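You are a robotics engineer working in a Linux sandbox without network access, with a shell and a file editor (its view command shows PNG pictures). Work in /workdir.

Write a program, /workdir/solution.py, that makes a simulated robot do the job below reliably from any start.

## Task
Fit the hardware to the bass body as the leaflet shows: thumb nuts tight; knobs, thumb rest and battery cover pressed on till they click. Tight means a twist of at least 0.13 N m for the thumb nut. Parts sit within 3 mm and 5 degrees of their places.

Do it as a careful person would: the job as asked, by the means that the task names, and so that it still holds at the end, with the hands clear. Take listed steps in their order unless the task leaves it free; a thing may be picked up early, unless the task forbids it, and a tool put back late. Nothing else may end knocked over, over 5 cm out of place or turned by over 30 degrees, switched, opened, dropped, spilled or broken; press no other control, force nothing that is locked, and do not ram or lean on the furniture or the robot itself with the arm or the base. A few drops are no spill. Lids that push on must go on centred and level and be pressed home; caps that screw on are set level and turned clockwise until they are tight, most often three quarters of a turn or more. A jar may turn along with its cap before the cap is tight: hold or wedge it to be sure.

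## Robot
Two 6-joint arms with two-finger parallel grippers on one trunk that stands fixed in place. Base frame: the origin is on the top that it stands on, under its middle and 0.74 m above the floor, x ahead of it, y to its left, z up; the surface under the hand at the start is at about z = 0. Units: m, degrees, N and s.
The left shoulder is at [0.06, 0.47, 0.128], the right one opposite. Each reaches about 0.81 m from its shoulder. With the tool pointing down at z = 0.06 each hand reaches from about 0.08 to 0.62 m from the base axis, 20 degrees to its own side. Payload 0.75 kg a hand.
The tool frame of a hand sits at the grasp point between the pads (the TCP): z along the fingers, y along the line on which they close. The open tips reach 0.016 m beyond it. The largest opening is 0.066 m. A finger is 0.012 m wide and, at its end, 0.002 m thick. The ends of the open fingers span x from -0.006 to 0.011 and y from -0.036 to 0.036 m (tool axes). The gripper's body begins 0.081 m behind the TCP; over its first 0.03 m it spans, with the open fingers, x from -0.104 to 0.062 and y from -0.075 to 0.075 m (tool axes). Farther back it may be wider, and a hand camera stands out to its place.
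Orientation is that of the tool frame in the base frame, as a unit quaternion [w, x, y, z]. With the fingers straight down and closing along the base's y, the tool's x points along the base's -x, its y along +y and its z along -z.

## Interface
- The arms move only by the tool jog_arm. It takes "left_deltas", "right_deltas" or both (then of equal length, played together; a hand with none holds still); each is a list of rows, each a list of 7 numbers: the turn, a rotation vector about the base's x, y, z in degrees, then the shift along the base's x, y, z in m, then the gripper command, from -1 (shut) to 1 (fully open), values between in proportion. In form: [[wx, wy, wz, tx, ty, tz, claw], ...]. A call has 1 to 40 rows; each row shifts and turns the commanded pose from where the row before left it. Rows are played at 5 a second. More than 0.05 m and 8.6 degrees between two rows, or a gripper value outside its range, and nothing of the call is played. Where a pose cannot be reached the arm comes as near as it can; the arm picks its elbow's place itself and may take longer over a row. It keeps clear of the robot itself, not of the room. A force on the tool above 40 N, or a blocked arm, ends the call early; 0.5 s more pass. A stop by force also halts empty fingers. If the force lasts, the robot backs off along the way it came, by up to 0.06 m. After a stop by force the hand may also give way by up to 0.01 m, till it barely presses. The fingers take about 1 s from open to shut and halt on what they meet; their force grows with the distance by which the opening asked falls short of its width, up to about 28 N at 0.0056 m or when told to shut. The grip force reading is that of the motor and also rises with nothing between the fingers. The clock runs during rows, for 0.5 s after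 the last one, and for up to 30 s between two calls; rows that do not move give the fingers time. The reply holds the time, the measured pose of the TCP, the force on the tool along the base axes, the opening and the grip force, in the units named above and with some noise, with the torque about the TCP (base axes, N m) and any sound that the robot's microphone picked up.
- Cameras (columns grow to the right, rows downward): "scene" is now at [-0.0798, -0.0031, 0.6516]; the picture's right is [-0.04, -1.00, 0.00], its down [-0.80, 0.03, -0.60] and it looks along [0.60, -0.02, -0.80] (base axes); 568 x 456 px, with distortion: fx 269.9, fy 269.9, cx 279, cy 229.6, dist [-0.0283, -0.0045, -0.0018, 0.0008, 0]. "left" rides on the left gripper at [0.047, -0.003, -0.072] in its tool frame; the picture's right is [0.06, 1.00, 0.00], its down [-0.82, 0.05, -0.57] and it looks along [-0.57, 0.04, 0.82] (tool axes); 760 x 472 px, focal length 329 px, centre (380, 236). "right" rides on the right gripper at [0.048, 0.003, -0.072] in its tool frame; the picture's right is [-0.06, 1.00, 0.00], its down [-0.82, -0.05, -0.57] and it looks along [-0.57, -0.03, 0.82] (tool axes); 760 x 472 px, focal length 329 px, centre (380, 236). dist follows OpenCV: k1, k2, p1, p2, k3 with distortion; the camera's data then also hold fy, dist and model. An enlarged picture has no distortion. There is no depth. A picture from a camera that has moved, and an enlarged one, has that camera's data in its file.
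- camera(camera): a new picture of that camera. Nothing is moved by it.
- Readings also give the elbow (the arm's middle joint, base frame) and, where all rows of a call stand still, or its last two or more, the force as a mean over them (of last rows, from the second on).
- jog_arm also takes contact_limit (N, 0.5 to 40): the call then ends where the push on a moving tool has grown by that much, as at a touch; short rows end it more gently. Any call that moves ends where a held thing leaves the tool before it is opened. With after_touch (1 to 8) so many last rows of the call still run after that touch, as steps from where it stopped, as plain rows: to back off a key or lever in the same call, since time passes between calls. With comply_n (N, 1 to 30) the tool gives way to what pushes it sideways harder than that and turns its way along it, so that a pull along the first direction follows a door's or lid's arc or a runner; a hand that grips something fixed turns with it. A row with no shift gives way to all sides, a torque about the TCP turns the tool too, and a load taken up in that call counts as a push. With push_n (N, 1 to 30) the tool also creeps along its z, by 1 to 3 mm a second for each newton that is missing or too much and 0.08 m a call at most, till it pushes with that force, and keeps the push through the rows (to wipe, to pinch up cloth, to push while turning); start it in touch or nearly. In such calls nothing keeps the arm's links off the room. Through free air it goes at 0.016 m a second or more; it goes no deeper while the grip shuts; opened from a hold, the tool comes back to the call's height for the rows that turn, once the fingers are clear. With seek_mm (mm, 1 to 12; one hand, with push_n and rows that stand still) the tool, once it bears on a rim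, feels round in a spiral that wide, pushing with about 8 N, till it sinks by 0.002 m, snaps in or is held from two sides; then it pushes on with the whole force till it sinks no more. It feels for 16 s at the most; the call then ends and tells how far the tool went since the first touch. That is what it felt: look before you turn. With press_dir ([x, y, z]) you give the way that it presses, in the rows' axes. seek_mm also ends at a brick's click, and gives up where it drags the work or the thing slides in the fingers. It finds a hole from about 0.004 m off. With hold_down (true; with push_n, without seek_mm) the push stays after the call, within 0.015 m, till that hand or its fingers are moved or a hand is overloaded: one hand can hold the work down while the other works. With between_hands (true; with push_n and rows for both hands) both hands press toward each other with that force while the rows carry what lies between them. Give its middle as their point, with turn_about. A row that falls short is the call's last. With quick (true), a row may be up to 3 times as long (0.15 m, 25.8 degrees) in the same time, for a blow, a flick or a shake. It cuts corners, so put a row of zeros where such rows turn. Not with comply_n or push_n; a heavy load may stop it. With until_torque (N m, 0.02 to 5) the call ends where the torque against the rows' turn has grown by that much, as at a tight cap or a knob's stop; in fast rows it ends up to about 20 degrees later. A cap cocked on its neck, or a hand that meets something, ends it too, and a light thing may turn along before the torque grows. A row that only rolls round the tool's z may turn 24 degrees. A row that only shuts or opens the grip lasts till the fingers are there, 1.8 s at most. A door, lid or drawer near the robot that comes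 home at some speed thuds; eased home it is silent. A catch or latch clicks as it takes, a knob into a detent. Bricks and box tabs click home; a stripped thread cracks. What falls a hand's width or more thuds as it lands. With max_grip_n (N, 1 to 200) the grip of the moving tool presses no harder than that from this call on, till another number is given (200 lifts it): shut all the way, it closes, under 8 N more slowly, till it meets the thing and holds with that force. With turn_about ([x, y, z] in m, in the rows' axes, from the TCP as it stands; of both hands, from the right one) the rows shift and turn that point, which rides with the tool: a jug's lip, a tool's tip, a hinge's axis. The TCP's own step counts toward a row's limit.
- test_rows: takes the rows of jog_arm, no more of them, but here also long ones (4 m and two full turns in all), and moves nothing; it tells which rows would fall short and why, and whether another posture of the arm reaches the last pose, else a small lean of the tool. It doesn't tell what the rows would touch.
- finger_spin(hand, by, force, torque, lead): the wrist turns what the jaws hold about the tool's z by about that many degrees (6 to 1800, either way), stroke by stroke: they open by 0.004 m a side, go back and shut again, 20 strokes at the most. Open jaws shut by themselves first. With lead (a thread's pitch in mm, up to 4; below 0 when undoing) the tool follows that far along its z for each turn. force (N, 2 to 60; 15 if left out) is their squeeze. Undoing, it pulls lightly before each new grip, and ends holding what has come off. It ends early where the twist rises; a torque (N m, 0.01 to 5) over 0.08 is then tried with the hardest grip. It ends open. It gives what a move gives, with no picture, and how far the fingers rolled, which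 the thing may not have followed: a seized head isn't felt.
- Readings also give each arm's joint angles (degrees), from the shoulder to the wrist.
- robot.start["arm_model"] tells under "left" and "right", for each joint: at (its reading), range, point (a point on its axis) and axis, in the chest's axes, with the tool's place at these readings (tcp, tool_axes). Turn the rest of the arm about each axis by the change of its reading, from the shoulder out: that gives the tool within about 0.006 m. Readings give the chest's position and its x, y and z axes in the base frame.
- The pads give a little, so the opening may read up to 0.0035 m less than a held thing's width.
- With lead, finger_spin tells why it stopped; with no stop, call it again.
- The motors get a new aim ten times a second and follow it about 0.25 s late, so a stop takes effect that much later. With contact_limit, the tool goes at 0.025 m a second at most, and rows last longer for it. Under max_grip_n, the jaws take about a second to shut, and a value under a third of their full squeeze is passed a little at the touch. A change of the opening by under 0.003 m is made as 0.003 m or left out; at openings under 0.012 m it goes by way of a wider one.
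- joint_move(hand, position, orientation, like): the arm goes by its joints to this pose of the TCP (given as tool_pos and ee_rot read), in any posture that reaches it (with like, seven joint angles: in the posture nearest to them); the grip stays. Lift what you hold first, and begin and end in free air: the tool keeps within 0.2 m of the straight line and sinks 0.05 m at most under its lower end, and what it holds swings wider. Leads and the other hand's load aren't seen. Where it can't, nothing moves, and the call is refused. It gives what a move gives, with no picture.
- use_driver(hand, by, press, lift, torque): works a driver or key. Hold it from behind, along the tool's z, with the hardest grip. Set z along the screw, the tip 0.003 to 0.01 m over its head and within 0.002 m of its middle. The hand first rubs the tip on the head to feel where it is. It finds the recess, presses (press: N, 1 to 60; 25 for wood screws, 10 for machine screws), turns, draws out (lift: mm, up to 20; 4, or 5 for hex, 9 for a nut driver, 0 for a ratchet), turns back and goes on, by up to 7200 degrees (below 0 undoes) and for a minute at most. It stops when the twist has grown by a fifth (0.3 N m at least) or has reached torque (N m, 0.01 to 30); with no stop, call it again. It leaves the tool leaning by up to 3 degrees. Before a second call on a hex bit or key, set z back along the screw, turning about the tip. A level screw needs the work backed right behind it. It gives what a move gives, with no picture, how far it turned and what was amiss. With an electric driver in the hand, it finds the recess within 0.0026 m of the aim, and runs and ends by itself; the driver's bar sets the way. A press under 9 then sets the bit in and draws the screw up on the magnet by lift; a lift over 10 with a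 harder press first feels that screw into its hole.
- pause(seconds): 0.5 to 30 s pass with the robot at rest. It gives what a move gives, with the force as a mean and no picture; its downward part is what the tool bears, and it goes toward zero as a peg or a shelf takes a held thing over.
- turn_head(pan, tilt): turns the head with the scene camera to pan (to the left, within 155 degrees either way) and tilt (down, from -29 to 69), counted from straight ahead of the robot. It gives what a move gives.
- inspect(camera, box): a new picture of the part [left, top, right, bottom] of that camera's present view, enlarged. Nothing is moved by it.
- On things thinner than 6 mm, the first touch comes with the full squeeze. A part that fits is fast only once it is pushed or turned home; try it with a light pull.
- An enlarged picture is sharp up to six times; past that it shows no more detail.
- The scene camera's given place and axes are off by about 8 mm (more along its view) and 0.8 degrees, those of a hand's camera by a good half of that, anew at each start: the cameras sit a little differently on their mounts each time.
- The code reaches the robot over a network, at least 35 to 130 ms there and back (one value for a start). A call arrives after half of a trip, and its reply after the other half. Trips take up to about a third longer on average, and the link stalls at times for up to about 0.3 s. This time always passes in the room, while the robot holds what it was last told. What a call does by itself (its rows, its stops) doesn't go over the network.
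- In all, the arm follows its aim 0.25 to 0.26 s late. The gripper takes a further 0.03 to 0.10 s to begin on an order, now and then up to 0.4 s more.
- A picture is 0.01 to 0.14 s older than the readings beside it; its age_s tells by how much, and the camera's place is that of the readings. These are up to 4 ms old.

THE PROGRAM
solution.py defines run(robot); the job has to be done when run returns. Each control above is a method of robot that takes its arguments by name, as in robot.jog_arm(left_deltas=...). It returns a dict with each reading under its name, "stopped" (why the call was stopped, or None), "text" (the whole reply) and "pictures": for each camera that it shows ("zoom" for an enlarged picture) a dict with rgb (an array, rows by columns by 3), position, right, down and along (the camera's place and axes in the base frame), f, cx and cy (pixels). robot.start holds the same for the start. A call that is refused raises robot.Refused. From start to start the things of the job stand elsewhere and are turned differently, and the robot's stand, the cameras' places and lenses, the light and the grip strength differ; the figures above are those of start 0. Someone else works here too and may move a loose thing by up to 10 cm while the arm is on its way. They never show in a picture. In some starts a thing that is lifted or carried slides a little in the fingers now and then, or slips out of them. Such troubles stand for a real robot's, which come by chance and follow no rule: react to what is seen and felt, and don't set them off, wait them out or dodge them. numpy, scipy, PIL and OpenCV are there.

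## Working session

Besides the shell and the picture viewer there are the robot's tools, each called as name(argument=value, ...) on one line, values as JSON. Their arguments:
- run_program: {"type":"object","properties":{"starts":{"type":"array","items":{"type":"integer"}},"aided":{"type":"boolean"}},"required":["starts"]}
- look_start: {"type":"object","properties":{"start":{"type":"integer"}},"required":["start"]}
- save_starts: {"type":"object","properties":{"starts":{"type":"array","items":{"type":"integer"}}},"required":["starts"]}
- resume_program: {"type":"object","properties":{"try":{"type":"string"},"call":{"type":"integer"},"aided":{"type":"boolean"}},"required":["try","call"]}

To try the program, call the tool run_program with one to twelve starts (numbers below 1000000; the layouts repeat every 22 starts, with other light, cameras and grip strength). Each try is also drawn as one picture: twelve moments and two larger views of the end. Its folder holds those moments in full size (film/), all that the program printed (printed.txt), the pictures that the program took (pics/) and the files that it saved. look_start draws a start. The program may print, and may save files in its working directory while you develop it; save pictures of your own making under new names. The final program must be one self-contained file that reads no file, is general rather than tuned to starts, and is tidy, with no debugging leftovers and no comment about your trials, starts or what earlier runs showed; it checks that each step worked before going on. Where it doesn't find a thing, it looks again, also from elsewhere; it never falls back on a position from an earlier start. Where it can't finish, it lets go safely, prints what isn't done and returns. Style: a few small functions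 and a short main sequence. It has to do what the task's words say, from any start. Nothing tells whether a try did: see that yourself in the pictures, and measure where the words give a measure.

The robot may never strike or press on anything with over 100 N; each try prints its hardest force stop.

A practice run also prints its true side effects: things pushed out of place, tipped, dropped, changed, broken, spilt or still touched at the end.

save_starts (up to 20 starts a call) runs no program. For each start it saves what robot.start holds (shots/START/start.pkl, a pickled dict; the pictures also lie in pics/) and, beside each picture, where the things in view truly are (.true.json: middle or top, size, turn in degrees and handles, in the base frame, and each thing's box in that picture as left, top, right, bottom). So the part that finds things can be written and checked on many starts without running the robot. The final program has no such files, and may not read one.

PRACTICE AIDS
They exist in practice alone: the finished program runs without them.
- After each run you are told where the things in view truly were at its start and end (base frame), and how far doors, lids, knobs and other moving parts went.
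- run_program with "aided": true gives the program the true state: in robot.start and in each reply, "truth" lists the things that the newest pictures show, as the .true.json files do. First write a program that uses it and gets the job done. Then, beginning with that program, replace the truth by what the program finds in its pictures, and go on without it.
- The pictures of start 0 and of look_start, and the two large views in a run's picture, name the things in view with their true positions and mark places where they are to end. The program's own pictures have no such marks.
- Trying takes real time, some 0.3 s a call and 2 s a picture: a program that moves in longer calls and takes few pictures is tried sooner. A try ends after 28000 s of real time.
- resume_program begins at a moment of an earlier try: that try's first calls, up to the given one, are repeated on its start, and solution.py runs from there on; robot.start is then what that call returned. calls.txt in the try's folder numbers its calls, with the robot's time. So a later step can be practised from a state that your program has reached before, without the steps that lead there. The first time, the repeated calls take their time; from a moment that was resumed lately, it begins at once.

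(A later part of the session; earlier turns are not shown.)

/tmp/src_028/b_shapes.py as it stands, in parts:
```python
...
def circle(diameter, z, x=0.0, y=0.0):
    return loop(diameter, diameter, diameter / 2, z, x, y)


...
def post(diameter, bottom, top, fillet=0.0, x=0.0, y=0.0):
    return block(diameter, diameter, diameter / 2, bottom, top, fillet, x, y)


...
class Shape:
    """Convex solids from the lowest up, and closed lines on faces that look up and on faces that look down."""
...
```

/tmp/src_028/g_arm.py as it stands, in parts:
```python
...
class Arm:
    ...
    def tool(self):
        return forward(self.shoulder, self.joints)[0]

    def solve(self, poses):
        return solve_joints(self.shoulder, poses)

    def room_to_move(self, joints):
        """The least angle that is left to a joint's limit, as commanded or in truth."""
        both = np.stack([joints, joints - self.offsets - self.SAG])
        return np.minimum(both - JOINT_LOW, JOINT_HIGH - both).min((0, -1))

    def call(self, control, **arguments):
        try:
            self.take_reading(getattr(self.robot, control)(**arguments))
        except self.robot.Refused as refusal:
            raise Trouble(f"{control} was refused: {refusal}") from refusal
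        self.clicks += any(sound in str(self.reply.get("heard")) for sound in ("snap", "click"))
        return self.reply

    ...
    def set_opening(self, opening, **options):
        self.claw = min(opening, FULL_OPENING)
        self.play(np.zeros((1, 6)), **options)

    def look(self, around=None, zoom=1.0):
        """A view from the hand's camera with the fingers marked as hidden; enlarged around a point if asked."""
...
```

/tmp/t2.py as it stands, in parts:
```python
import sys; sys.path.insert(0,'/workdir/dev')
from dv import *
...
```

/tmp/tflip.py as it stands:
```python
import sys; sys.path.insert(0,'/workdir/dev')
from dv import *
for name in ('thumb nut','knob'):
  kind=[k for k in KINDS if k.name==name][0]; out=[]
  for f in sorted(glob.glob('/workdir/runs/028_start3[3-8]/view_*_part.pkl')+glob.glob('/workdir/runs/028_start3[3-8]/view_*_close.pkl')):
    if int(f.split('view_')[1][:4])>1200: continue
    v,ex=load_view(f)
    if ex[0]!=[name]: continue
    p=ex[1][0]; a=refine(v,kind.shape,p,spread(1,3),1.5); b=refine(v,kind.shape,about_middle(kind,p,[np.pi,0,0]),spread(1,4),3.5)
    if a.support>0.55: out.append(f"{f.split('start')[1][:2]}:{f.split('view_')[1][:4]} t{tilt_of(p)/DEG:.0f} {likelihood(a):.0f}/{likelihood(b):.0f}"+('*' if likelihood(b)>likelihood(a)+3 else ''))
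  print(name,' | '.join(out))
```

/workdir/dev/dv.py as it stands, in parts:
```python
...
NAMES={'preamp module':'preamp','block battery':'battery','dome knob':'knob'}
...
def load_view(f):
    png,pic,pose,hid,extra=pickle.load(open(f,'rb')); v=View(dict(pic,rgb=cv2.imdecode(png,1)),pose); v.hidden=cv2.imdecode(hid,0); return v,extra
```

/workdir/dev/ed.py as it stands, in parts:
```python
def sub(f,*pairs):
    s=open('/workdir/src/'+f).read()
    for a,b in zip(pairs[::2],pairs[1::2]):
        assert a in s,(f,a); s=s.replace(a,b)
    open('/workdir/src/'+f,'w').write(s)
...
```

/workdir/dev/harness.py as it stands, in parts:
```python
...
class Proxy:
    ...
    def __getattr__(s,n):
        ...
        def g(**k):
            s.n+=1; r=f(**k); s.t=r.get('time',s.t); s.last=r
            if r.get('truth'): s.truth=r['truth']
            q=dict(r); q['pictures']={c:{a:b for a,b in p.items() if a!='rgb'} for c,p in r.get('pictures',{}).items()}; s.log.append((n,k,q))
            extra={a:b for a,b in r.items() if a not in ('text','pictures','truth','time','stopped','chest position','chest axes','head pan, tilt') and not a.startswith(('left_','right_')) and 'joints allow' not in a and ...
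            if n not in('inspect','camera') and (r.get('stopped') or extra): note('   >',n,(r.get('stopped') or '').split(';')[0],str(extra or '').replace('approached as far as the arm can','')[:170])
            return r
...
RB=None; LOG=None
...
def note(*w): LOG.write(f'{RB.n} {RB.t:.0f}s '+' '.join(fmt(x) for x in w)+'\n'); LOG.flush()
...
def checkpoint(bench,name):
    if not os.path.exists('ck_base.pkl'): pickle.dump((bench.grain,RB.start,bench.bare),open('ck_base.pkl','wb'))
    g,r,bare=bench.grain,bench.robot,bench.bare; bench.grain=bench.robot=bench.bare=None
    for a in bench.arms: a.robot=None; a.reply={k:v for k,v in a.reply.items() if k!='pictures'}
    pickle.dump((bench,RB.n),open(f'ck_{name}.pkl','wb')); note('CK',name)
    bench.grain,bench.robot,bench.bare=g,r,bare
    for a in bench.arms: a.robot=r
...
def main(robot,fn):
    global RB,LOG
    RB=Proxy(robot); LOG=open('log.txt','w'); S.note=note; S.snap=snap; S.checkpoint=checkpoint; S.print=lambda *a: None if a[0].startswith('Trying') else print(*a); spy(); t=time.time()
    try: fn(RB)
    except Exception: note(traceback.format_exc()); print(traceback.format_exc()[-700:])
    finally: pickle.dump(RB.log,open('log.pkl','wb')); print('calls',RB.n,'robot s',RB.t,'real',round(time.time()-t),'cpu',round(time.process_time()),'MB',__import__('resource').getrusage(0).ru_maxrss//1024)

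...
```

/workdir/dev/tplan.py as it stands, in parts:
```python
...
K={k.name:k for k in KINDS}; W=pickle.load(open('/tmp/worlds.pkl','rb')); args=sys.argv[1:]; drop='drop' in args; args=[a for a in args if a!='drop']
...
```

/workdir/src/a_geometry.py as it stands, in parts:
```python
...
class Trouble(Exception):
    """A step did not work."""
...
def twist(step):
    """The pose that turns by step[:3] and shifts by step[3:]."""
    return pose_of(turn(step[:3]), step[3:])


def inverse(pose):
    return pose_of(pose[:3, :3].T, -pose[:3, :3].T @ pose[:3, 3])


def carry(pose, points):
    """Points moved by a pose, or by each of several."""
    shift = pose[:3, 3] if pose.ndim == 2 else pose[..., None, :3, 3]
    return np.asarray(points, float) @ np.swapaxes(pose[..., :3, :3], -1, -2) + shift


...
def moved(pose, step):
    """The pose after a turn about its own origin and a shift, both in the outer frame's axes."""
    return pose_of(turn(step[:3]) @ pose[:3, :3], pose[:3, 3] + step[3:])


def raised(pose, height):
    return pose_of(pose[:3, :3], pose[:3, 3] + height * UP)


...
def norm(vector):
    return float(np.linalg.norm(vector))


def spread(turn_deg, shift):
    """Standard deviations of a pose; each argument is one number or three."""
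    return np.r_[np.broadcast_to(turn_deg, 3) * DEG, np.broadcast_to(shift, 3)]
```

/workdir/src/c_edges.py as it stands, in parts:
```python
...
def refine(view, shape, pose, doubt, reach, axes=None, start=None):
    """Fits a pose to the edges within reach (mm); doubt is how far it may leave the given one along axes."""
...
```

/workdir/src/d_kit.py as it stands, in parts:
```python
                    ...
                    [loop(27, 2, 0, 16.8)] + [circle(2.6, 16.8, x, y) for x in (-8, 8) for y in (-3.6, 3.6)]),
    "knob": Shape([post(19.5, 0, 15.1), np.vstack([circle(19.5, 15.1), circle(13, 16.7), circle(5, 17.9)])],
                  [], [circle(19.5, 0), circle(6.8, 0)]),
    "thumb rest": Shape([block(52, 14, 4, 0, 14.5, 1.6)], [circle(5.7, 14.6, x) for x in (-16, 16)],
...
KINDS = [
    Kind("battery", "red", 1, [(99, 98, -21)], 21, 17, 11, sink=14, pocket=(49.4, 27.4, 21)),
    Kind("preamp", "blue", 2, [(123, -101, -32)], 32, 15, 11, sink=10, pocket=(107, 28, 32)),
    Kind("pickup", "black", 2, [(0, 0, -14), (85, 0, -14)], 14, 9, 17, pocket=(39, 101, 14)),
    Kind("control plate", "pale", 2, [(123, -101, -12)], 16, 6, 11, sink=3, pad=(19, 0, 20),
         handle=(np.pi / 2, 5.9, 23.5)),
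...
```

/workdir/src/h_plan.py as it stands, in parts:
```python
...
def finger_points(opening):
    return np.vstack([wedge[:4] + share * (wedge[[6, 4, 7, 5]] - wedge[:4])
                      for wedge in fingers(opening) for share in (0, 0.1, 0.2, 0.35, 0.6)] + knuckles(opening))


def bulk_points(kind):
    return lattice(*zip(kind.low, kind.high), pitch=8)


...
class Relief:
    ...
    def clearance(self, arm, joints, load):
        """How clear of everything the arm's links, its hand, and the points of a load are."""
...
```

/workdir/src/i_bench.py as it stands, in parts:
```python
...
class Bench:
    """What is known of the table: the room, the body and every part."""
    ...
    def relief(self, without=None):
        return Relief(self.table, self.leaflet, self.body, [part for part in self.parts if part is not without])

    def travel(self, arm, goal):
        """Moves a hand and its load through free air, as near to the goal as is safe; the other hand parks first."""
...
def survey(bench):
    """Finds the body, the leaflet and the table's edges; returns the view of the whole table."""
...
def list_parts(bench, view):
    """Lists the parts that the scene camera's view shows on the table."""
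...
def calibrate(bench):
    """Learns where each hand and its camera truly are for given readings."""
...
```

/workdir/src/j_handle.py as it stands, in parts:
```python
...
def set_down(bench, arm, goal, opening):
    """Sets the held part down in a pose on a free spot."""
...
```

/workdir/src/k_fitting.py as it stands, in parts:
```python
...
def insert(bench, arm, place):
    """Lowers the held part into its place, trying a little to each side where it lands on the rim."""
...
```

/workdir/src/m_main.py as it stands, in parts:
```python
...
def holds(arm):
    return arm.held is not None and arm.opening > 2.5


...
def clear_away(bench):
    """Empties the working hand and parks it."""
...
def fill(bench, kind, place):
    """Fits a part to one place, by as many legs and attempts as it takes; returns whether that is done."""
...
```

```bash
cd /workdir; python3 - <<'E'
import sys; sys.path.insert(0,'/workdir/dev')
from ed import *
sub('d_kit.py','''Shape([post(19.5, 0, 15.1), np.vstack([circle(19.5, 15.1), circle(13, 16.7), circle(5, 17.9)])],
                  [], [circle(19.5, 0), circle(6.8, 0)]),''','''Shape([post(19.5, 0, 0.05), post(19.5, 0.05, 15.1),
                   np.vstack([circle(19.5, 15.1), circle(13, 16.7), circle(5, 17.9)])], [], [circle(6.8, 0)]),''')
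E
python3 /tmp/tflip.py | tail -1;  python3 /tmp/t2.py | sed -n 5,16p; python3 - <<'E'
import sys; sys.path.insert(0,'/workdir/dev')
from dv import *
kind=KINDS[7]
for f in sorted(glob.glob('/workdir/runs/028_start36/view_*_held.pkl')+glob.glob('/workdir/runs/028_start36/view_*_fitted.pkl')+glob.glob('/workdir/runs/028_start36/view_*_part.pkl')):
    n=int(f.split('view_')[1][:4])
    if not 895<n<1012: continue
    v,ex=load_view(f); a=refine(v,kind.shape,ex[1][0],spread(1,1.5),1.5); print(n,f[-10:-4],round(a.support,2),gap(a.pose,ex[1][0])[3:].round(1),end='; ')
E
sed -n '/CK 14/,/CK 17/p' runs/028_start36/log.txt | grep -E 'sight|held|fitted' | awk '{print $1,$3,$4,$5}' | tr '\n' ';'
```

```text
knob 35:1003 t0 40/26 | 35:1036 t0 42/30 | 35:1053 t179 33/44* | 35:1066 t179 33/41* | 35:1070 t21 9/-3 | 35:1078 t179 35/44* | 35:1080 t179 31/41* | 35:1084 t179 40/46* | 35:1086 t180 35/44* | 35:1092 t81 3/-4 | 35:1098 t90 5/4 | 35:1182 t65 8/-2 | 36:0898 t0 40/25 | 36:0938 t0 41/26 | 36:0979 t0 42/27
saddle ('fetch', 'right', np.float64(7.9), np.float64(14.0), 'lean', 22, 'skew', 15, array([ 640., -342.,    7.]), array([ 365., -357.,    0.])) 2.6
saddle ('fetch', 'right', np.float64(4.9), np.float64(14.0), 'lean', 40, 'skew', 0, array([ 638., -343.,   11.]), array([ 365., -357.,    0.])) 2.6
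saddle ('relay', 'right', np.float64(5.3), np.float64(30.0), 'lean', 32, 'skew', 0, array([ 639., -342.,    9.]), array([212.,  15.,   0.])) 1.3
saddle ('fetch', 'right', np.float64(11.4), np.float64(14.0), 'lean', 27, 'skew', 15, array([ 639., -342.,    9.]), array([ 365., -357.,   17.])) 3.6
saddle ('fetch', 'right', np.float64(9.3), np.float64(14.0), 'lean', 46, 'skew', -6, array([ 639., -342.,    9.]), array([ 482., -298.,   17.])) 3.4
saddle ('turn', 'right', np.float64(5.2), np.float64(30.0), 'lean', 34, 'skew', 0, array([ 640., -342.,    7.]), array([ 359., -353.,   13.])) 1.5
saddle ('fetch', 'right', np.float64(11.4), np.float64(16.7), 'lean', 27, 'skew', 15, array([ 639., -342.,    7.]), array([ 365., -340.,    7.])) 3.8
saddle ('fetch', 'right', np.float64(9.3), np.float64(16.7), 'lean', 46, 'skew', -6, array([ 639., -342.,    7.]), array([ 483., -285.,    7.])) 3.9
saddle ('turn', 'right', np.float64(5.3), np.float64(30.0), 'lean', 34, 'skew', 0, array([ 640., -342.,    5.]), array([ 357., -360.,    7.])) 1.6
saddle ('fetch', 'right', np.float64(8.3), np.float64(14.0), 'lean', 27, 'skew', 15, array([ 641., -342.,   11.]), array([ 357., -357.,   15.])) 3.7
saddle ('turn', 'right', np.float64(5.8), np.float64(14.0), 'lean', 56, 'skew', 0, array([ 640., -341.,   14.]), array([ 507., -341.,   18.])) 2.4
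saddle ('turn', 'right', np.float64(5.1), np.float64(16.7), 'lean', 34, 'skew', 0, array([ 640., -342.,   13.]), array([ 365., -356.,   12.])) 1.7
898 8_part 0.79 [ 0. -0. -0.]; 907 7_held 0.88 [0.  0.  0.1]; 920 0_held 0.86 [0.  0.  0.1]; 924 fitted 0.81 [-0.1 -0.1 -0.2]; 936 fitted 0.79 [-0.1 -0.1 -0.4]; 938 8_part 0.79 [ 0. -0.  0.]; 946 6_held 0.88 [-0.   0.1  0.1]; 960 0_held 0.81 [-0.  -0.1 -0.2]; 964 fitted 0.77 [-0.1 -0.1 -0.5]; 977 fitted 0.78 [-0.1 -0.2 -0.9]; 979 9_part 0.8 [ 0.1  0.  -0.2]; 986 6_held 0.85 [-0.  -0.   0.1]; 998 8_held 0.81 [-0.1  0.   0.2]; 1002 fitted 0.82 [ 0.1 -0.  -0.3]; 898 sight knob 0.79;907 held 0.93 0.93;920 held 0.88 0.88;924 fitted knob 0.80;936 fitted knob 0.80;938 sight knob 0.77;946 held 0.90 0.91;960 held 0.80 0.81;964 fitted knob 0.77;977 fitted knob 0.78;979 sight knob 0.78;986 held 0.87 0.88;998 held 0.80 0.81;1002 fitted knob 0.84;1013 fitted knob 0.84;
```

```bash
cd /workdir; grep -l 'LEG knob.*turn' runs/*/log.txt; grep -h -c 'examine knob' runs/02[5-8]*/log.txt | tr '\n' ' '; cat >> dev/harness.py <<'E'

def trials(rb,seed,names,drops=2):
    """practice only: drops parts and has them recovered, without fitting them"""
    rng=np.random.default_rng(seed); K={k.name:k for k in KINDS}; b=S.Bench(rb); view=S.survey(b); S.calibrate(b); S.list_parts(b,view); st={}
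    class Done(Exception): pass
    def put_in(bench,part,leg,place):
        a,k=leg.arm,part.kind; t=[t for t in RB.truth if NAMES.get(t['name'],t['name'])==k.name]
        a.look(); t=min((t for t in RB.truth if NAMES.get(t['name'],t['name'])==k.name),key=lambda t:norm(np.array(t['centre'])*1000-a.tool[:3,3]),default=None)
        if st['n']: note('TROUBLE',k.name,'BACK tilt',t and t['tilt'])
        if st['n']>=drops: S.set_down(bench,a,part.pose,leg.grasp.opening); raise Done
        st['n']+=1; goal=raised(leg.goal,k.travel+22)@inverse(a.grip); rel=bench.relief(part); load=np.vstack([finger_points(66),carry(a.grip,bulk_points(k))])
        for _ in range(30):
            t=moved(a.tool,gap(goal,a.tool)*rng.uniform(.05,.8)); t=t@twist(np.r_[rng.uniform(-1,1,2)*(12 if k.size.max()>60 else 45)*DEG,0,0,0,0]); t[2,3]=30
            for _ in range(40):
                if rel.clearance(a,a.solve(t),load)>16: break
                t=raised(t,4)
            t=raised(t,rng.uniform(0,25))
            if a.room_to_move(a.solve(t))>0 and t[2,3]<150: break
        bench.travel(a,t); a.set_opening(66); note('TROUBLE',k.name,'DROP'); a.opening=0; a.call('pause',seconds=1); a.look()
        note('  TRUTHS',[(np.round(np.array(t['centre'])*1000).tolist(),t['tilt']) for t in RB.truth if NAMES.get(t['name'],t['name'])==k.name and norm(np.array(t['centre'][:2])*1000-a.tool[:2,3])<120])
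        raise Trouble('')
    S.put_in=put_in; holds=S.holds; S.holds=lambda arm: holds(arm) and arm.claw==0
    try:
        for i,name in enumerate(names):
            st['n']=0; k=K[name]; S.checkpoint=lambda bench,_: checkpoint(bench,i); b.deadline=RB.t+420; b.last_seen=None
            try: S.fill(b,k,k.places[0]); note('TROUBLE',name,'GAVE UP')
            except Done: pass
            except S.OutOfTime: note('TROUBLE',name,'TIMEOUT'); b.deadline=1e9; S.clear_away(b)
            if RB.t>1900: break
    finally: b.deadline=1e9; S.clear_away(b)
E
python3 - <<'E'
s=open('/workdir/dev/harness.py').read()
s=s.replace("s.n+=1; r=f(**k);","s.n+=1\n            if s.t>4300: raise RuntimeError('CAP')\n            r=f(**k);")
open('/workdir/dev/harness.py','w').write(s)
E
cat > solution.py <<'E'
import sys,os; sys.path.insert(0,'/workdir/dev')
import harness as H
T={45:['knob','thumb nut','saddle','battery','thumb rest','battery cover','preamp','knob'],
   47:['thumb rest','knob','battery cover','pickup','thumb nut','preamp','saddle','control plate'],
   52:['battery cover','preamp','bridge plate','knob','battery','thumb nut','pickup','thumb rest'],
   46:['pickup','control plate','battery','saddle','knob','bridge plate','thumb nut','battery cover']}
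def run(robot):
    n=int(os.getcwd().split('start')[-1].split('/')[0]); H.S.TIME_ALLOWED=3100
    H.main(robot,lambda rb:H.trials(rb,n,T[n]) if n in T else H.S.run(rb))
E
cd dev; timeout 500 python3 tplan.py 22 26 27 33 | cut -c1-420
```

```text
0 0 0 0 0 0 0 1 0 0 0 0 0 0 0 0 0 0 0 0 79 0 0 0 0 0 0 22 22 s rows 1326  bay:L0R4, prp:L0R0, pip:L0,L0R0, coe:R0, bre:R0, tht:R0,R0,R0,R8R0, sae:R0,R0,R0,R0, knb:L0,L0R0,L8R0, tht:L8, bar:L32R4,
26 17 s rows 1377  bay:L0, prp:L0bR0, pip:L0,L0, coe:R8, bre:R8, tht:R0,R0,R0,R0bL0, sae:R0,R8,R8,R0L8, knb:L0R0,L0R0,L0R0, tht:L0, bar:L16,
27 20 s rows 1338  bay:L0R0, prp:L0R0, pip:L0,L0R0, coe:R0, bre:R0, tht:R0,R0,R0,R0, sae:R0,R0,R24R0,R0, knb:L4,L0R0,L0R0, tht:L8, bar:L0R0,
33 17 s rows 1520  bay:L16L0, prp:L0bR0, pip:L0,L0, coe:R0, bre:R16(6.0), tht:R0,R0,R24R0,R0bL0, sae:R8,R16,R0bL0,R0bL0, knb:L0bR0,L32bR0,L0bR0, tht:L0, bar:L0,
MB 502
```

run_program(starts=[34,41,27,37,23,25,45,46,47,52], aided=true)

```text
start 34: the program ran to its end; ended at 7 s after 11 calls; force stops 0; side effects: none; picture: runs/029_start34/film.png
truly, at the start (base frame, m): bass body middle [0.297, -0.011, 0.028], turned -177.0 degrees; pickup middle [0.656, 0.265, 0.014], turned -4.0 degrees; pickup middle [0.242, 0.344, 0.014], turned -153.0 degrees; preamp module middle [0.522, 0.277, 0.009], turned 16.0 degrees; block battery middle [0.445, 0.441, 0.009], turned -174.0 degrees; bridge plate middle [0.356, -0.314, 0.006], turned 96.0 degrees; saddle middle [0.506, -0.53, 0.009], turned -87.0 degrees; saddle middle [0.529, -0.403, 0.009], turned -104.0 degrees; saddle middle [0.341, -0.416, 0.009], turned -97.0 degrees; saddle middle [0.556, -0.49, 0.009], turned 178.0 degrees; control plate middle [0.639, -0.438,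 0.016], turned -99.0 degrees; battery cover middle [0.291, 0.201, 0.006], turned 163.0 degrees; thumb rest middle [0.343, 0.317, 0.008], turned -94.0 degrees; dome knob middle [0.448, 0.215, 0.009], turned -51.0 degrees; dome knob middle [0.392, 0.262, 0.009], turned 72.0 degrees; dome knob middle [0.543, 0.337, 0.009], turned 47.0 degrees
truly, at the end (base frame, m): bass body middle [0.297, -0.011, 0.028], turned -177.0 degrees; pickup middle [0.656, 0.265, 0.014], turned -4.0 degrees; pickup middle [0.242, 0.344, 0.014], turned -153.0 degrees; preamp module middle [0.522, 0.277, 0.009], turned 16.0 degrees; block battery middle [0.445, 0.441, 0.009], turned -174.0 degrees; bridge plate middle [0.356, -0.314, 0.006], turned 96.0 degrees; saddle middle [0.506, -0.53, 0.009], turned -87.0 degrees; saddle middle [0.529, -0.403, 0.009], turned -104.0 degrees; saddle middle [0.341, -0.416, 0.009], turned -97.0 degrees; saddle middle [0.556, -0.49, 0.009], turned 178.0 degrees; control plate middle [0.639, -0.438, 0.016], turned -99.0 degrees; battery cover middle [0.291, 0.201, 0.006], turned 163.0 degrees; thumb rest middle [0.343, 0.317, 0.008], turned -94.0 degrees; dome knob middle [0.448, 0.215, 0.009], turned -51.0 degrees; dome knob middle [0.392, 0.262, 0.009], turned 72.0 degrees; dome knob middle [0.543, 0.337, 0.009], turned 47.0 degrees
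 (most recent call last):
  File "/workdir/dev/harness.py", line 65, in main
    try: fn(RB)
         ~~^^^^
  File "solution.py", line 9, in <lambda>
    H.main(robot,lambda rb:H.trials(rb,n,T[n]) if n in T else H.S.run(rb))
                                                              ~~~~~~~^^^^
  File "/workdir/src/m_main.py", line 122, in run
    view = survey(bench)
  File "/workdir/src/i_bench.py", line 148, in survey
    bench.grain = Grain(close, body.pose)
                  ~~~~~^^^^^^^^^^^^^^^^^^
  File "/workdir/src/e_body.py", line 91, in __init__
    for patch in BODY_SLOPES:
                 ^^^^^^^^^^^
NameError: name 'BODY_SLOPES' is not defined. Did you mean: 'BODY_SLOPE'?

calls 11 robot s 4.6 real 15 cpu 2 MB 201

start 41: the program ran to its end; ended at 7 s after 11 calls; force stops 0; side effects: none; picture: runs/029_start41/film.png
truly, at the start (base frame, m): bass body middle [0.289, -0.063, 0.028], turned -1.0 degrees; pickup middle [0.4, 0.237, 0.014], turned -117.0 degrees; pickup middle [0.254, 0.362, 0.014], turned -21.0 degrees; preamp module middle [0.498, 0.31, 0.009], turned -159.0 degrees; block battery middle [0.557, 0.385, 0.009], turned 12.0 degrees; bridge plate middle [0.322, -0.589, 0.006], turned -87.0 degrees; saddle middle [0.17, -0.415, 0.009], turned -74.0 degrees; saddle middle [0.464, -0.325, 0.009], turned -156.0 degrees; saddle middle [0.465, -0.256, 0.009], turned -114.0 degrees; saddle middle [0.652, -0.288, 0.009], turned 93.0 degrees; control plate middle [0.317, -0.324, 0.016], turned -172.0 degrees; battery cover middle [0.394, 0.397, 0.006], turned -12.0 degrees; thumb rest middle [0.569, 0.292, 0.008], turned -86.0 degrees; dome knob middle [0.292, 0.127, 0.009], turned 136.0 degrees; dome knob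 middle [0.44, 0.138, 0.009], turned -155.0 degrees; dome knob middle [0.325, 0.342, 0.009], turned 25.0 degrees
truly, at the end (base frame, m): bass body middle [0.289, -0.063, 0.028], turned -1.0 degrees; pickup middle [0.4, 0.237, 0.014], turned -117.0 degrees; pickup middle [0.254, 0.362, 0.014], turned -21.0 degrees; preamp module middle [0.498, 0.31, 0.009], turned -159.0 degrees; block battery middle [0.557, 0.385, 0.009], turned 12.0 degrees; bridge plate middle [0.322, -0.589, 0.006], turned -87.0 degrees; saddle middle [0.17, -0.415, 0.009], turned -74.0 degrees; saddle middle [0.464, -0.325, 0.009], turned -156.0 degrees; saddle middle [0.465, -0.256, 0.009], turned -114.0 degrees; saddle middle [0.652, -0.288, 0.009], turned 93.0 degrees; control plate middle [0.317, -0.324, 0.016], turned -172.0 degrees; battery cover middle [0.394, 0.397, 0.006], turned -12.0 degrees; thumb rest middle [0.569, 0.292, 0.008], turned -86.0 degrees; dome knob middle [0.292, 0.127, 0.009], turned 136.0 degrees; dome knob middle [0.44, 0.138, 0.009], turned -155.0 degrees; dome knob middle [0.325, 0.342, 0.009], turned 25.0 degrees
 (most recent call last):
  File "/workdir/dev/harness.py", line 65, in main
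    try: fn(RB)
         ~~^^^^
  File "solution.py", line 9, in <lambda>
    H.main(robot,lambda rb:H.trials(rb,n,T[n]) if n in T else H.S.run(rb))
                                                              ~~~~~~~^^^^
  File "/workdir/src/m_main.py", line 122, in run
    view = survey(bench)
  File "/workdir/src/i_bench.py", line 148, in survey
    bench.grain = Grain(close, body.pose)
                  ~~~~~^^^^^^^^^^^^^^^^^^
  File "/workdir/src/e_body.py", line 91, in __init__
    for patch in BODY_SLOPES:
                 ^^^^^^^^^^^
NameError: name 'BODY_SLOPES' is not defined. Did you mean: 'BODY_SLOPE'?

calls 11 robot s 4.7 real 16 cpu 2 MB 199

start 27: the program ran to its end; ended at 7 s after 11 calls; force stops 0; side effects: none; picture: runs/029_start27/film.png
truly, at the start (base frame, m): bass body middle [0.367, -0.018, 0.028], turned -87.0 degrees; pickup middle [0.278, 0.248, 0.014], turned -113.0 degrees; pickup middle [0.293, 0.352, 0.014], turned -114.0 degrees; preamp module middle [0.393, 0.45, 0.009], turned 139.0 degrees; block battery middle [0.275, 0.471, 0.009], turned -85.0 degrees; bridge plate middle [0.518, -0.444, 0.006], turned 127.0 degrees; saddle middle [0.156, -0.119, 0.009], turned 79.0 degrees; saddle middle [0.402, -0.499, 0.009], turned -166.0 degrees; saddle middle [0.671, -0.334, 0.009], turned 45.0 degrees; saddle middle [0.325, -0.408, 0.009], turned 43.0 degrees; control plate middle [0.255, -0.527, 0.016], turned -114.0 degrees; battery cover middle [0.495, 0.359, 0.006], turned 148.0 degrees; thumb rest middle [0.425, 0.266, 0.008], turned 6.0 degrees; dome knob middle [0.079, 0.151, 0.009], turned 62.0 degrees; dome knob middle [0.543, 0.241, 0.009], turned -141.0 degrees; dome knob middle [0.374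, 0.225, 0.009], turned -97.0 degrees
truly, at the end (base frame, m): bass body middle [0.367, -0.018, 0.028], turned -87.0 degrees; pickup middle [0.278, 0.248, 0.014], turned -113.0 degrees; pickup middle [0.293, 0.352, 0.014], turned -114.0 degrees; preamp module middle [0.393, 0.45, 0.009], turned 139.0 degrees; block battery middle [0.275, 0.471, 0.009], turned -85.0 degrees; bridge plate middle [0.518, -0.444, 0.006], turned 127.0 degrees; saddle middle [0.156, -0.119, 0.009], turned 79.0 degrees; saddle middle [0.402, -0.499, 0.009], turned -166.0 degrees; saddle middle [0.671, -0.334, 0.009], turned 45.0 degrees; saddle middle [0.325, -0.408, 0.009], turned 43.0 degrees; control plate middle [0.255, -0.527, 0.016], turned -114.0 degrees; battery cover middle [0.495, 0.359, 0.006], turned 148.0 degrees; thumb rest middle [0.425, 0.266, 0.008], turned 6.0 degrees; dome knob middle [0.079, 0.151, 0.009], turned 62.0 degrees; dome knob middle [0.543, 0.241, 0.009], turned -141.0 degrees; dome knob middle [0.374, 0.225, 0.009], turned -97.0 degrees
 (most recent call last):
  File "/workdir/dev/harness.py", line 65, in main
    try: fn(RB)
         ~~^^^^
  File "solution.py", line 9, in <lambda>
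    H.main(robot,lambda rb:H.trials(rb,n,T[n]) if n in T else H.S.run(rb))
                                                              ~~~~~~~^^^^
  File "/workdir/src/m_main.py", line 122, in run
    view = survey(bench)
  File "/workdir/src/i_bench.py", line 148, in survey
    bench.grain = Grain(close, body.pose)
                  ~~~~~^^^^^^^^^^^^^^^^^^
  File "/workdir/src/e_body.py", line 91, in __init__
    for patch in BODY_SLOPES:
                 ^^^^^^^^^^^
NameError: name 'BODY_SLOPES' is not defined. Did you mean: 'BODY_SLOPE'?

calls 11 robot s 4.9 real 17 cpu 2 MB 202

start 37: the program ran to its end; ended at 7 s after 13 calls; force stops 0; side effects: none; picture: runs/029_start37/film.png
truly, at the start (base frame, m): bass body middle [0.261, 0.005, 0.028], turned 81.0 degrees; pickup middle [0.435, 0.333, 0.014], turned -165.0 degrees; pickup middle [0.47, 0.465, 0.014], turned 159.0 degrees; preamp module middle [0.212, 0.276, 0.009], turned 49.0 degrees; block battery middle [0.617, 0.243, 0.009], turned 163.0 degrees; bridge plate middle [0.357, -0.274, 0.006], turned -99.0 degrees; saddle middle [0.529, -0.49, 0.009], turned 12.0 degrees; saddle middle [0.437, -0.392, 0.009], turned -52.0 degrees; saddle middle [0.477, -0.47, 0.009], turned -11.0 degrees; saddle middle [0.617, -0.293, 0.009], turned -19.0 degrees; control plate middle [0.264, -0.424, 0.016], turned -5.0 degrees; battery cover middle [0.295, 0.375, 0.006], turned 11.0 degrees; thumb rest middle [0.524, 0.257, 0.008], turned -31.0 degrees; dome knob middle [0.599, 0.4, 0.009], turned 53.0 degrees; dome knob middle [0.354, 0.327, 0.009], turned 1.0 degrees; dome knob middle [0.223, 0.331, 0.009], turned -157.0 degrees
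truly, at the end (base frame, m): bass body middle [0.261, 0.005, 0.028], turned 81.0 degrees; pickup middle [0.435, 0.333, 0.014], turned -165.0 degrees; pickup middle [0.47, 0.465, 0.014], turned 159.0 degrees; preamp module middle [0.212, 0.276, 0.009], turned 49.0 degrees; block battery middle [0.617, 0.243, 0.009], turned 163.0 degrees; bridge plate middle [0.357, -0.274, 0.006], turned -99.0 degrees; saddle middle [0.529, -0.49, 0.009], turned 12.0 degrees; saddle middle [0.437, -0.392, 0.009], turned -52.0 degrees; saddle middle [0.477, -0.47, 0.009], turned -11.0 degrees; saddle middle [0.617, -0.293, 0.009], turned -19.0 degrees; control plate middle [0.264, -0.424, 0.016], turned -5.0 degrees; battery cover middle [0.295, 0.375, 0.006], turned 11.0 degrees; thumb rest middle [0.524, 0.257, 0.008], turned -31.0 degrees; dome knob middle [0.599, 0.4, 0.009], turned 53.0 degrees; dome knob middle [0.354, 0.327, 0.009], turned 1.0 degrees; dome knob middle [0.223, 0.331, 0.009], turned -157.0 degrees
 (most recent call last):
  File "/workdir/dev/harness.py", line 65, in main
    try: fn(RB)
         ~~^^^^
  File "solution.py", line 9, in <lambda>
    H.main(robot,lambda rb:H.trials(rb,n,T[n]) if n in T else H.S.run(rb))
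                                                              ~~~~~~~^^^^
  File "/workdir/src/m_main.py", line 122, in run
    view = survey(bench)
  File "/workdir/src/i_bench.py", line 148, in survey
    bench.grain = Grain(close, body.pose)
                  ~~~~~^^^^^^^^^^^^^^^^^^
  File "/workdir/src/e_body.py", line 91, in __init__
    for patch in BODY_SLOPES:
                 ^^^^^^^^^^^
NameError: name 'BODY_SLOPES' is not defined. Did you mean: 'BODY_SLOPE'?

calls 13 robot s 4.6 real 16 cpu 2 MB 202

start 23: the program ran to its end; ended at 7 s after 11 calls; force stops 0; side effects: none; picture: runs/029_start23/film.png
truly, at the start (base frame, m): bass body middle [0.366, 0.002, 0.028], turned -89.0 degrees; pickup middle [0.625, 0.341, 0.014], turned 6.0 degrees; pickup middle [0.364, 0.336, 0.014], turned -56.0 degrees; preamp module middle [0.58, 0.24, 0.009], turned -145.0 degrees; block battery middle [0.505, 0.456, 0.009], turned 172.0 degrees; bridge plate middle [0.604, -0.361, 0.006], turned 147.0 degrees; saddle middle [0.365, -0.413, 0.009], turned 41.0 degrees; saddle middle [0.309, -0.305, 0.009], turned 69.0 degrees; saddle middle [0.188, -0.193, 0.009], turned -34.0 degrees; saddle middle [0.452, -0.402, 0.009], turned 17.0 degrees; control plate middle [0.118, -0.276, 0.016], turned 102.0 degrees; battery cover middle [0.525, 0.321, 0.006], turned -95.0 degrees; thumb rest middle [0.11, 0.159, 0.008], turned -83.0 degrees; dome knob middle [0.326, 0.264, 0.009], turned 96.0 degrees; dome knob middle [0.176, 0.188, 0.009], turned 100.0 degrees; dome knob middle [0.347, 0.441, 0.009], turned -2.0 degrees
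truly, at the end (base frame, m): bass body middle [0.366, 0.002, 0.028], turned -89.0 degrees; pickup middle [0.625, 0.341, 0.014], turned 6.0 degrees; pickup middle [0.364, 0.336, 0.014], turned -56.0 degrees; preamp module middle [0.58, 0.24, 0.009], turned -145.0 degrees; block battery middle [0.505, 0.456, 0.009], turned 172.0 degrees; bridge plate middle [0.604, -0.361, 0.006], turned 147.0 degrees; saddle middle [0.365, -0.413, 0.009], turned 41.0 degrees; saddle middle [0.309, -0.305, 0.009], turned 69.0 degrees; saddle middle [0.188, -0.193, 0.009], turned -34.0 degrees; saddle middle [0.452, -0.402, 0.009], turned 17.0 degrees; control plate middle [0.118, -0.276, 0.016], turned 102.0 degrees; battery cover middle [0.525, 0.321, 0.006], turned -95.0 degrees; thumb rest middle [0.11, 0.159, 0.008], turned -83.0 degrees; dome knob middle [0.326, 0.264, 0.009], turned 96.0 degrees; dome knob middle [0.176, 0.188, 0.009], turned 100.0 degrees; dome knob middle [0.347, 0.441, 0.009], turned -2.0 degrees
 (most recent call last):
  File "/workdir/dev/harness.py", line 65, in main
    try: fn(RB)
         ~~^^^^
  File "solution.py", line 9, in <lambda>
    H.main(robot,lambda rb:H.trials(rb,n,T[n]) if n in T else H.S.run(rb))
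                                                              ~~~~~~~^^^^
  File "/workdir/src/m_main.py", line 122, in run
    view = survey(bench)
  File "/workdir/src/i_bench.py", line 148, in survey
    bench.grain = Grain(close, body.pose)
                  ~~~~~^^^^^^^^^^^^^^^^^^
  File "/workdir/src/e_body.py", line 91, in __init__
    for patch in BODY_SLOPES:
                 ^^^^^^^^^^^
NameError: name 'BODY_SLOPES' is not defined. Did you mean: 'BODY_SLOPE'?

calls 11 robot s 4.5 real 14 cpu 2 MB 203

start 25: the program ran to its end; ended at 7 s after 11 calls; force stops 0; side effects: none; picture: runs/029_start25/film.png
truly, at the start (base frame, m): bass body middle [0.358, 0.004, 0.028], turned -89.0 degrees; pickup middle [0.406, 0.31, 0.014], turned -18.0 degrees; pickup middle [0.213, 0.35, 0.014], turned -7.0 degrees; preamp module middle [0.512, 0.273, 0.009], turned -79.0 degrees; block battery middle [0.284, 0.275, 0.009], turned 43.0 degrees; bridge plate middle [0.213, -0.447, 0.006], turned 124.0 degrees; saddle middle [0.381, -0.528, 0.009], turned -157.0 degrees; saddle middle [0.471, -0.376, 0.009], turned 9.0 degrees; saddle middle [0.446, -0.242, 0.009], turned -120.0 degrees; saddle middle [0.475, -0.324, 0.009], turned -150.0 degrees; control plate middle [0.081, -0.177, 0.016], turned 32.0 degrees; battery cover middle [0.361, 0.464, 0.006], turned -153.0 degrees; thumb rest middle [0.107, -0.022, 0.008], turned -44.0 degrees; dome knob middle [0.332, 0.361, 0.009], turned 134.0 degrees; dome knob middle [0.283, 0.339, 0.009], turned 124.0 degrees; dome knob middle [0.605, 0.224, 0.009], turned -112.0 degrees
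truly, at the end (base frame, m): bass body middle [0.358, 0.004, 0.028], turned -89.0 degrees; pickup middle [0.406, 0.31, 0.014], turned -18.0 degrees; pickup middle [0.213, 0.35, 0.014], turned -7.0 degrees; preamp module middle [0.512, 0.273, 0.009], turned -79.0 degrees; block battery middle [0.284, 0.275, 0.009], turned 43.0 degrees; bridge plate middle [0.213, -0.447, 0.006], turned 124.0 degrees; saddle middle [0.381, -0.528, 0.009], turned -157.0 degrees; saddle middle [0.471, -0.376, 0.009], turned 9.0 degrees; saddle middle [0.446, -0.242, 0.009], turned -120.0 degrees; saddle middle [0.475, -0.324, 0.009], turned -150.0 degrees; control plate middle [0.081, -0.177, 0.016], turned 32.0 degrees; battery cover middle [0.361, 0.464, 0.006], turned -153.0 degrees; thumb rest middle [0.107, -0.022, 0.008], turned -44.0 degrees; dome knob middle [0.332, 0.361, 0.009], turned 134.0 degrees; dome knob middle [0.283, 0.339, 0.009], turned 124.0 degrees; dome knob middle [0.605, 0.224, 0.009], turned -112.0 degrees
 (most recent call last):
  File "/workdir/dev/harness.py", line 65, in main
    try: fn(RB)
         ~~^^^^
  File "solution.py", line 9, in <lambda>
    H.main(robot,lambda rb:H.trials(rb,n,T[n]) if n in T else H.S.run(rb))
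                                                              ~~~~~~~^^^^
  File "/workdir/src/m_main.py", line 122, in run
    view = survey(bench)
  File "/workdir/src/i_bench.py", line 148, in survey
    bench.grain = Grain(close, body.pose)
                  ~~~~~^^^^^^^^^^^^^^^^^^
  File "/workdir/src/e_body.py", line 91, in __init__
    for patch in BODY_SLOPES:
                 ^^^^^^^^^^^
NameError: name 'BODY_SLOPES' is not defined. Did you mean: 'BODY_SLOPE'?

calls 11 robot s 4.8 real 13 cpu 2 MB 199

start 45: the program ran to its end; ended at 7 s after 11 calls; force stops 0; side effects: none; picture: runs/029_start45/film.png
truly, at the start (base frame, m): bass body middle [0.366, 0.002, 0.028], turned -89.0 degrees; pickup middle [0.624, 0.341, 0.014], turned 6.0 degrees; pickup middle [0.363, 0.336, 0.014], turned -56.0 degrees; preamp module middle [0.58, 0.24, 0.009], turned -145.0 degrees; block battery middle [0.505, 0.456, 0.009], turned 172.0 degrees; bridge plate middle [0.604, -0.36, 0.006], turned 147.0 degrees; saddle middle [0.365, -0.412, 0.009], turned 41.0 degrees; saddle middle [0.309, -0.305, 0.009], turned 69.0 degrees; saddle middle [0.188, -0.193, 0.009], turned -34.0 degrees; saddle middle [0.452, -0.401, 0.009], turned 17.0 degrees; control plate middle [0.119, -0.276, 0.016], turned 102.0 degrees; battery cover middle [0.525, 0.321, 0.006], turned -94.0 degrees; thumb rest middle [0.11, 0.159, 0.008], turned -83.0 degrees; dome knob middle [0.326, 0.264, 0.009], turned 96.0 degrees; dome knob middle [0.176, 0.188, 0.009], turned 100.0 degrees; dome knob middle [0.346, 0.441, 0.009], turned -2.0 degrees
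truly, at the end (base frame, m): bass body middle [0.366, 0.002, 0.028], turned -89.0 degrees; pickup middle [0.624, 0.341, 0.014], turned 6.0 degrees; pickup middle [0.363, 0.336, 0.014], turned -56.0 degrees; preamp module middle [0.58, 0.24, 0.009], turned -145.0 degrees; block battery middle [0.505, 0.456, 0.009], turned 172.0 degrees; bridge plate middle [0.604, -0.36, 0.006], turned 147.0 degrees; saddle middle [0.365, -0.412, 0.009], turned 41.0 degrees; saddle middle [0.309, -0.305, 0.009], turned 69.0 degrees; saddle middle [0.188, -0.193, 0.009], turned -34.0 degrees; saddle middle [0.452, -0.401, 0.009], turned 17.0 degrees; control plate middle [0.119, -0.276, 0.016], turned 102.0 degrees; battery cover middle [0.525, 0.321, 0.006], turned -94.0 degrees; thumb rest middle [0.11, 0.159, 0.008], turned -83.0 degrees; dome knob middle [0.326, 0.264, 0.009], turned 96.0 degrees; dome knob middle [0.176, 0.188, 0.009], turned 100.0 degrees; dome knob middle [0.346, 0.441, 0.009], turned -2.0 degrees
T[n]) if n in T else H.S.run(rb))
                           ~~~~~~~~^^^^^^^^^^^
  File "/workdir/dev/harness.py", line 90, in trials
    rng=np.random.default_rng(seed); K={k.name:k for k in KINDS}; b=S.Bench(rb); view=S.survey(b); S.calibrate(b); S.list_parts(b,view); st={}
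                                                                                      ~~~~~~~~^^^
  File "/workdir/src/i_bench.py", line 148, in survey
    bench.grain = Grain(close, body.pose)
                  ~~~~~^^^^^^^^^^^^^^^^^^
  File "/workdir/src/e_body.py", line 91, in __init__
    for patch in BODY_SLOPES:
                 ^^^^^^^^^^^
NameError: name 'BODY_SLOPES' is not defined. Did you mean: 'BODY_SLOPE'?

calls 11 robot s 4.7 real 13 cpu 2 MB 201

start 46: the program ran to its end; ended at 7 s after 11 calls; force stops 0; side effects: none; picture: runs/029_start46/film.png
truly, at the start (base frame, m): bass body middle [0.376, 0.029, 0.028], turned -90.0 degrees; pickup middle [0.195, 0.386, 0.014], turned 178.0 degrees; pickup middle [0.31, 0.308, 0.014], turned -78.0 degrees; preamp module middle [0.458, 0.28, 0.009], turned 36.0 degrees; block battery middle [0.611, 0.506, 0.009], turned -157.0 degrees; bridge plate middle [0.436, -0.221, 0.006], turned -89.0 degrees; saddle middle [0.56, -0.386, 0.009], turned 39.0 degrees; saddle middle [0.252, -0.371, 0.009], turned -148.0 degrees; saddle middle [0.198, -0.231, 0.009], turned -126.0 degrees; saddle middle [0.25, -0.482, 0.009], turned 161.0 degrees; control plate middle [0.317, -0.33, 0.016], turned -88.0 degrees; battery cover middle [0.312, 0.518, 0.006], turned -149.0 degrees; thumb rest middle [0.096, 0.22, 0.008], turned -85.0 degrees; dome knob middle [0.578, 0.376, 0.009], turned -140.0 degrees; dome knob middle [0.425, 0.37, 0.009], turned 90.0 degrees; dome knob middle [0.478, 0.482, 0.009], turned 98.0 degrees
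truly, at the end (base frame, m): bass body middle [0.376, 0.029, 0.028], turned -90.0 degrees; pickup middle [0.195, 0.386, 0.014], turned 178.0 degrees; pickup middle [0.31, 0.308, 0.014], turned -78.0 degrees; preamp module middle [0.458, 0.28, 0.009], turned 36.0 degrees; block battery middle [0.611, 0.506, 0.009], turned -157.0 degrees; bridge plate middle [0.436, -0.221, 0.006], turned -89.0 degrees; saddle middle [0.56, -0.386, 0.009], turned 39.0 degrees; saddle middle [0.252, -0.371, 0.009], turned -148.0 degrees; saddle middle [0.198, -0.231, 0.009], turned -126.0 degrees; saddle middle [0.25, -0.482, 0.009], turned 161.0 degrees; control plate middle [0.317, -0.33, 0.016], turned -88.0 degrees; battery cover middle [0.312, 0.518, 0.006], turned -149.0 degrees; thumb rest middle [0.096, 0.22, 0.008], turned -85.0 degrees; dome knob middle [0.578, 0.376, 0.009], turned -140.0 degrees; dome knob middle [0.425, 0.37, 0.009], turned 90.0 degrees; dome knob middle [0.478, 0.482, 0.009], turned 98.0 degrees
T[n]) if n in T else H.S.run(rb))
                           ~~~~~~~~^^^^^^^^^^^
  File "/workdir/dev/harness.py", line 90, in trials
    rng=np.random.default_rng(seed); K={k.name:k for k in KINDS}; b=S.Bench(rb); view=S.survey(b); S.calibrate(b); S.list_parts(b,view); st={}
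                                                                                      ~~~~~~~~^^^
  File "/workdir/src/i_bench.py", line 148, in survey
    bench.grain = Grain(close, body.pose)
                  ~~~~~^^^^^^^^^^^^^^^^^^
  File "/workdir/src/e_body.py", line 91, in __init__
    for patch in BODY_SLOPES:
                 ^^^^^^^^^^^
NameError: name 'BODY_SLOPES' is not defined. Did you mean: 'BODY_SLOPE'?

calls 11 robot s 4.8 real 14 cpu 2 MB 203

start 47: the program ran to its end; ended at 7 s after 11 calls; force stops 0; side effects: none; picture: runs/029_start47/film.png
truly, at the start (base frame, m): bass body middle [0.358, 0.005, 0.028], turned -89.0 degrees; pickup middle [0.406, 0.311, 0.014], turned -18.0 degrees; pickup middle [0.212, 0.35, 0.014], turned -7.0 degrees; preamp module middle [0.512, 0.273, 0.009], turned -79.0 degrees; block battery middle [0.284, 0.275, 0.009], turned 43.0 degrees; bridge plate middle [0.213, -0.446, 0.006], turned 124.0 degrees; saddle middle [0.381, -0.528, 0.009], turned -157.0 degrees; saddle middle [0.471, -0.376, 0.009], turned 9.0 degrees; saddle middle [0.446, -0.242, 0.009], turned -120.0 degrees; saddle middle [0.475, -0.324, 0.009], turned -150.0 degrees; control plate middle [0.081, -0.177, 0.016], turned 32.0 degrees; battery cover middle [0.361, 0.464, 0.006], turned -153.0 degrees; thumb rest middle [0.107, -0.022, 0.008], turned -44.0 degrees; dome knob middle [0.332, 0.361, 0.009], turned 134.0 degrees; dome knob middle [0.283, 0.34, 0.009], turned 124.0 degrees; dome knob middle [0.605, 0.224, 0.009], turned -112.0 degrees
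truly, at the end (base frame, m): bass body middle [0.358, 0.005, 0.028], turned -89.0 degrees; pickup middle [0.406, 0.311, 0.014], turned -18.0 degrees; pickup middle [0.212, 0.35, 0.014], turned -7.0 degrees; preamp module middle [0.512, 0.273, 0.009], turned -79.0 degrees; block battery middle [0.284, 0.275, 0.009], turned 43.0 degrees; bridge plate middle [0.213, -0.446, 0.006], turned 124.0 degrees; saddle middle [0.381, -0.528, 0.009], turned -157.0 degrees; saddle middle [0.471, -0.376, 0.009], turned 9.0 degrees; saddle middle [0.446, -0.242, 0.009], turned -120.0 degrees; saddle middle [0.475, -0.324, 0.009], turned -150.0 degrees; control plate middle [0.081, -0.177, 0.016], turned 32.0 degrees; battery cover middle [0.361, 0.464, 0.006], turned -153.0 degrees; thumb rest middle [0.107, -0.022, 0.008], turned -44.0 degrees; dome knob middle [0.332, 0.361, 0.009], turned 134.0 degrees; dome knob middle [0.283, 0.34, 0.009], turned 124.0 degrees; dome knob middle [0.605, 0.224, 0.009], turned -112.0 degrees
T[n]) if n in T else H.S.run(rb))
                           ~~~~~~~~^^^^^^^^^^^
  File "/workdir/dev/harness.py", line 90, in trials
    rng=np.random.default_rng(seed); K={k.name:k for k in KINDS}; b=S.Bench(rb); view=S.survey(b); S.calibrate(b); S.list_parts(b,view); st={}
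                                                                                      ~~~~~~~~^^^
  File "/workdir/src/i_bench.py", line 148, in survey
    bench.grain = Grain(close, body.pose)
                  ~~~~~^^^^^^^^^^^^^^^^^^
  File "/workdir/src/e_body.py", line 91, in __init__
    for patch in BODY_SLOPES:
                 ^^^^^^^^^^^
NameError: name 'BODY_SLOPES' is not defined. Did you mean: 'BODY_SLOPE'?

calls 11 robot s 4.8 real 13 cpu 2 MB 201

start 52: the program ran to its end; ended at 7 s after 11 calls; force stops 0; side effects: none; picture: runs/029_start52/film.png
truly, at the start (base frame, m): bass body middle [0.277, -0.024, 0.028], turned -3.0 degrees; pickup middle [0.25, 0.465, 0.014], turned 106.0 degrees; pickup middle [0.255, 0.282, 0.014], turned -59.0 degrees; preamp module middle [0.526, 0.2, 0.009], turned -170.0 degrees; block battery middle [0.427, 0.358, 0.009], turned -29.0 degrees; bridge plate middle [0.4, -0.318, 0.006], turned -83.0 degrees; saddle middle [0.428, -0.411, 0.009], turned 87.0 degrees; saddle middle [0.501, -0.479, 0.009], turned 41.0 degrees; saddle middle [0.439, -0.502, 0.009], turned -52.0 degrees; saddle middle [0.573, -0.366, 0.009], turned 102.0 degrees; control plate middle [0.226, -0.384, 0.016], turned 149.0 degrees; battery cover middle [0.457, 0.285, 0.006], turned 69.0 degrees; thumb rest middle [0.374, 0.234, 0.008], turned 30.0 degrees; dome knob middle [0.647, 0.412, 0.009], turned 61.0 degrees; dome knob middle [0.551, 0.282, 0.009], turned 28.0 degrees; dome knob middle [0.395, 0.448, 0.009], turned 140.0 degrees
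truly, at the end (base frame, m): bass body middle [0.277, -0.024, 0.028], turned -3.0 degrees; pickup middle [0.25, 0.465, 0.014], turned 106.0 degrees; pickup middle [0.255, 0.282, 0.014], turned -59.0 degrees; preamp module middle [0.526, 0.2, 0.009], turned -170.0 degrees; block battery middle [0.427, 0.358, 0.009], turned -29.0 degrees; bridge plate middle [0.4, -0.318, 0.006], turned -83.0 degrees; saddle middle [0.428, -0.411, 0.009], turned 87.0 degrees; saddle middle [0.501, -0.479, 0.009], turned 41.0 degrees; saddle middle [0.439, -0.502, 0.009], turned -52.0 degrees; saddle middle [0.573, -0.366, 0.009], turned 102.0 degrees; control plate middle [0.226, -0.384, 0.016], turned 149.0 degrees; battery cover middle [0.457, 0.285, 0.006], turned 69.0 degrees; thumb rest middle [0.374, 0.234, 0.008], turned 30.0 degrees; dome knob middle [0.647, 0.412, 0.009], turned 61.0 degrees; dome knob middle [0.551, 0.282, 0.009], turned 28.0 degrees; dome knob middle [0.395, 0.448, 0.009], turned 140.0 degrees
T[n]) if n in T else H.S.run(rb))
                           ~~~~~~~~^^^^^^^^^^^
  File "/workdir/dev/harness.py", line 90, in trials
    rng=np.random.default_rng(seed); K={k.name:k for k in KINDS}; b=S.Bench(rb); view=S.survey(b); S.calibrate(b); S.list_parts(b,view); st={}
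                                                                                      ~~~~~~~~^^^
  File "/workdir/src/i_bench.py", line 148, in survey
    bench.grain = Grain(close, body.pose)
                  ~~~~~^^^^^^^^^^^^^^^^^^
  File "/workdir/src/e_body.py", line 91, in __init__
    for patch in BODY_SLOPES:
                 ^^^^^^^^^^^
NameError: name 'BODY_SLOPES' is not defined. Did you mean: 'BODY_SLOPE'?

calls 11 robot s 4.9 real 12 cpu 2 MB 200
```

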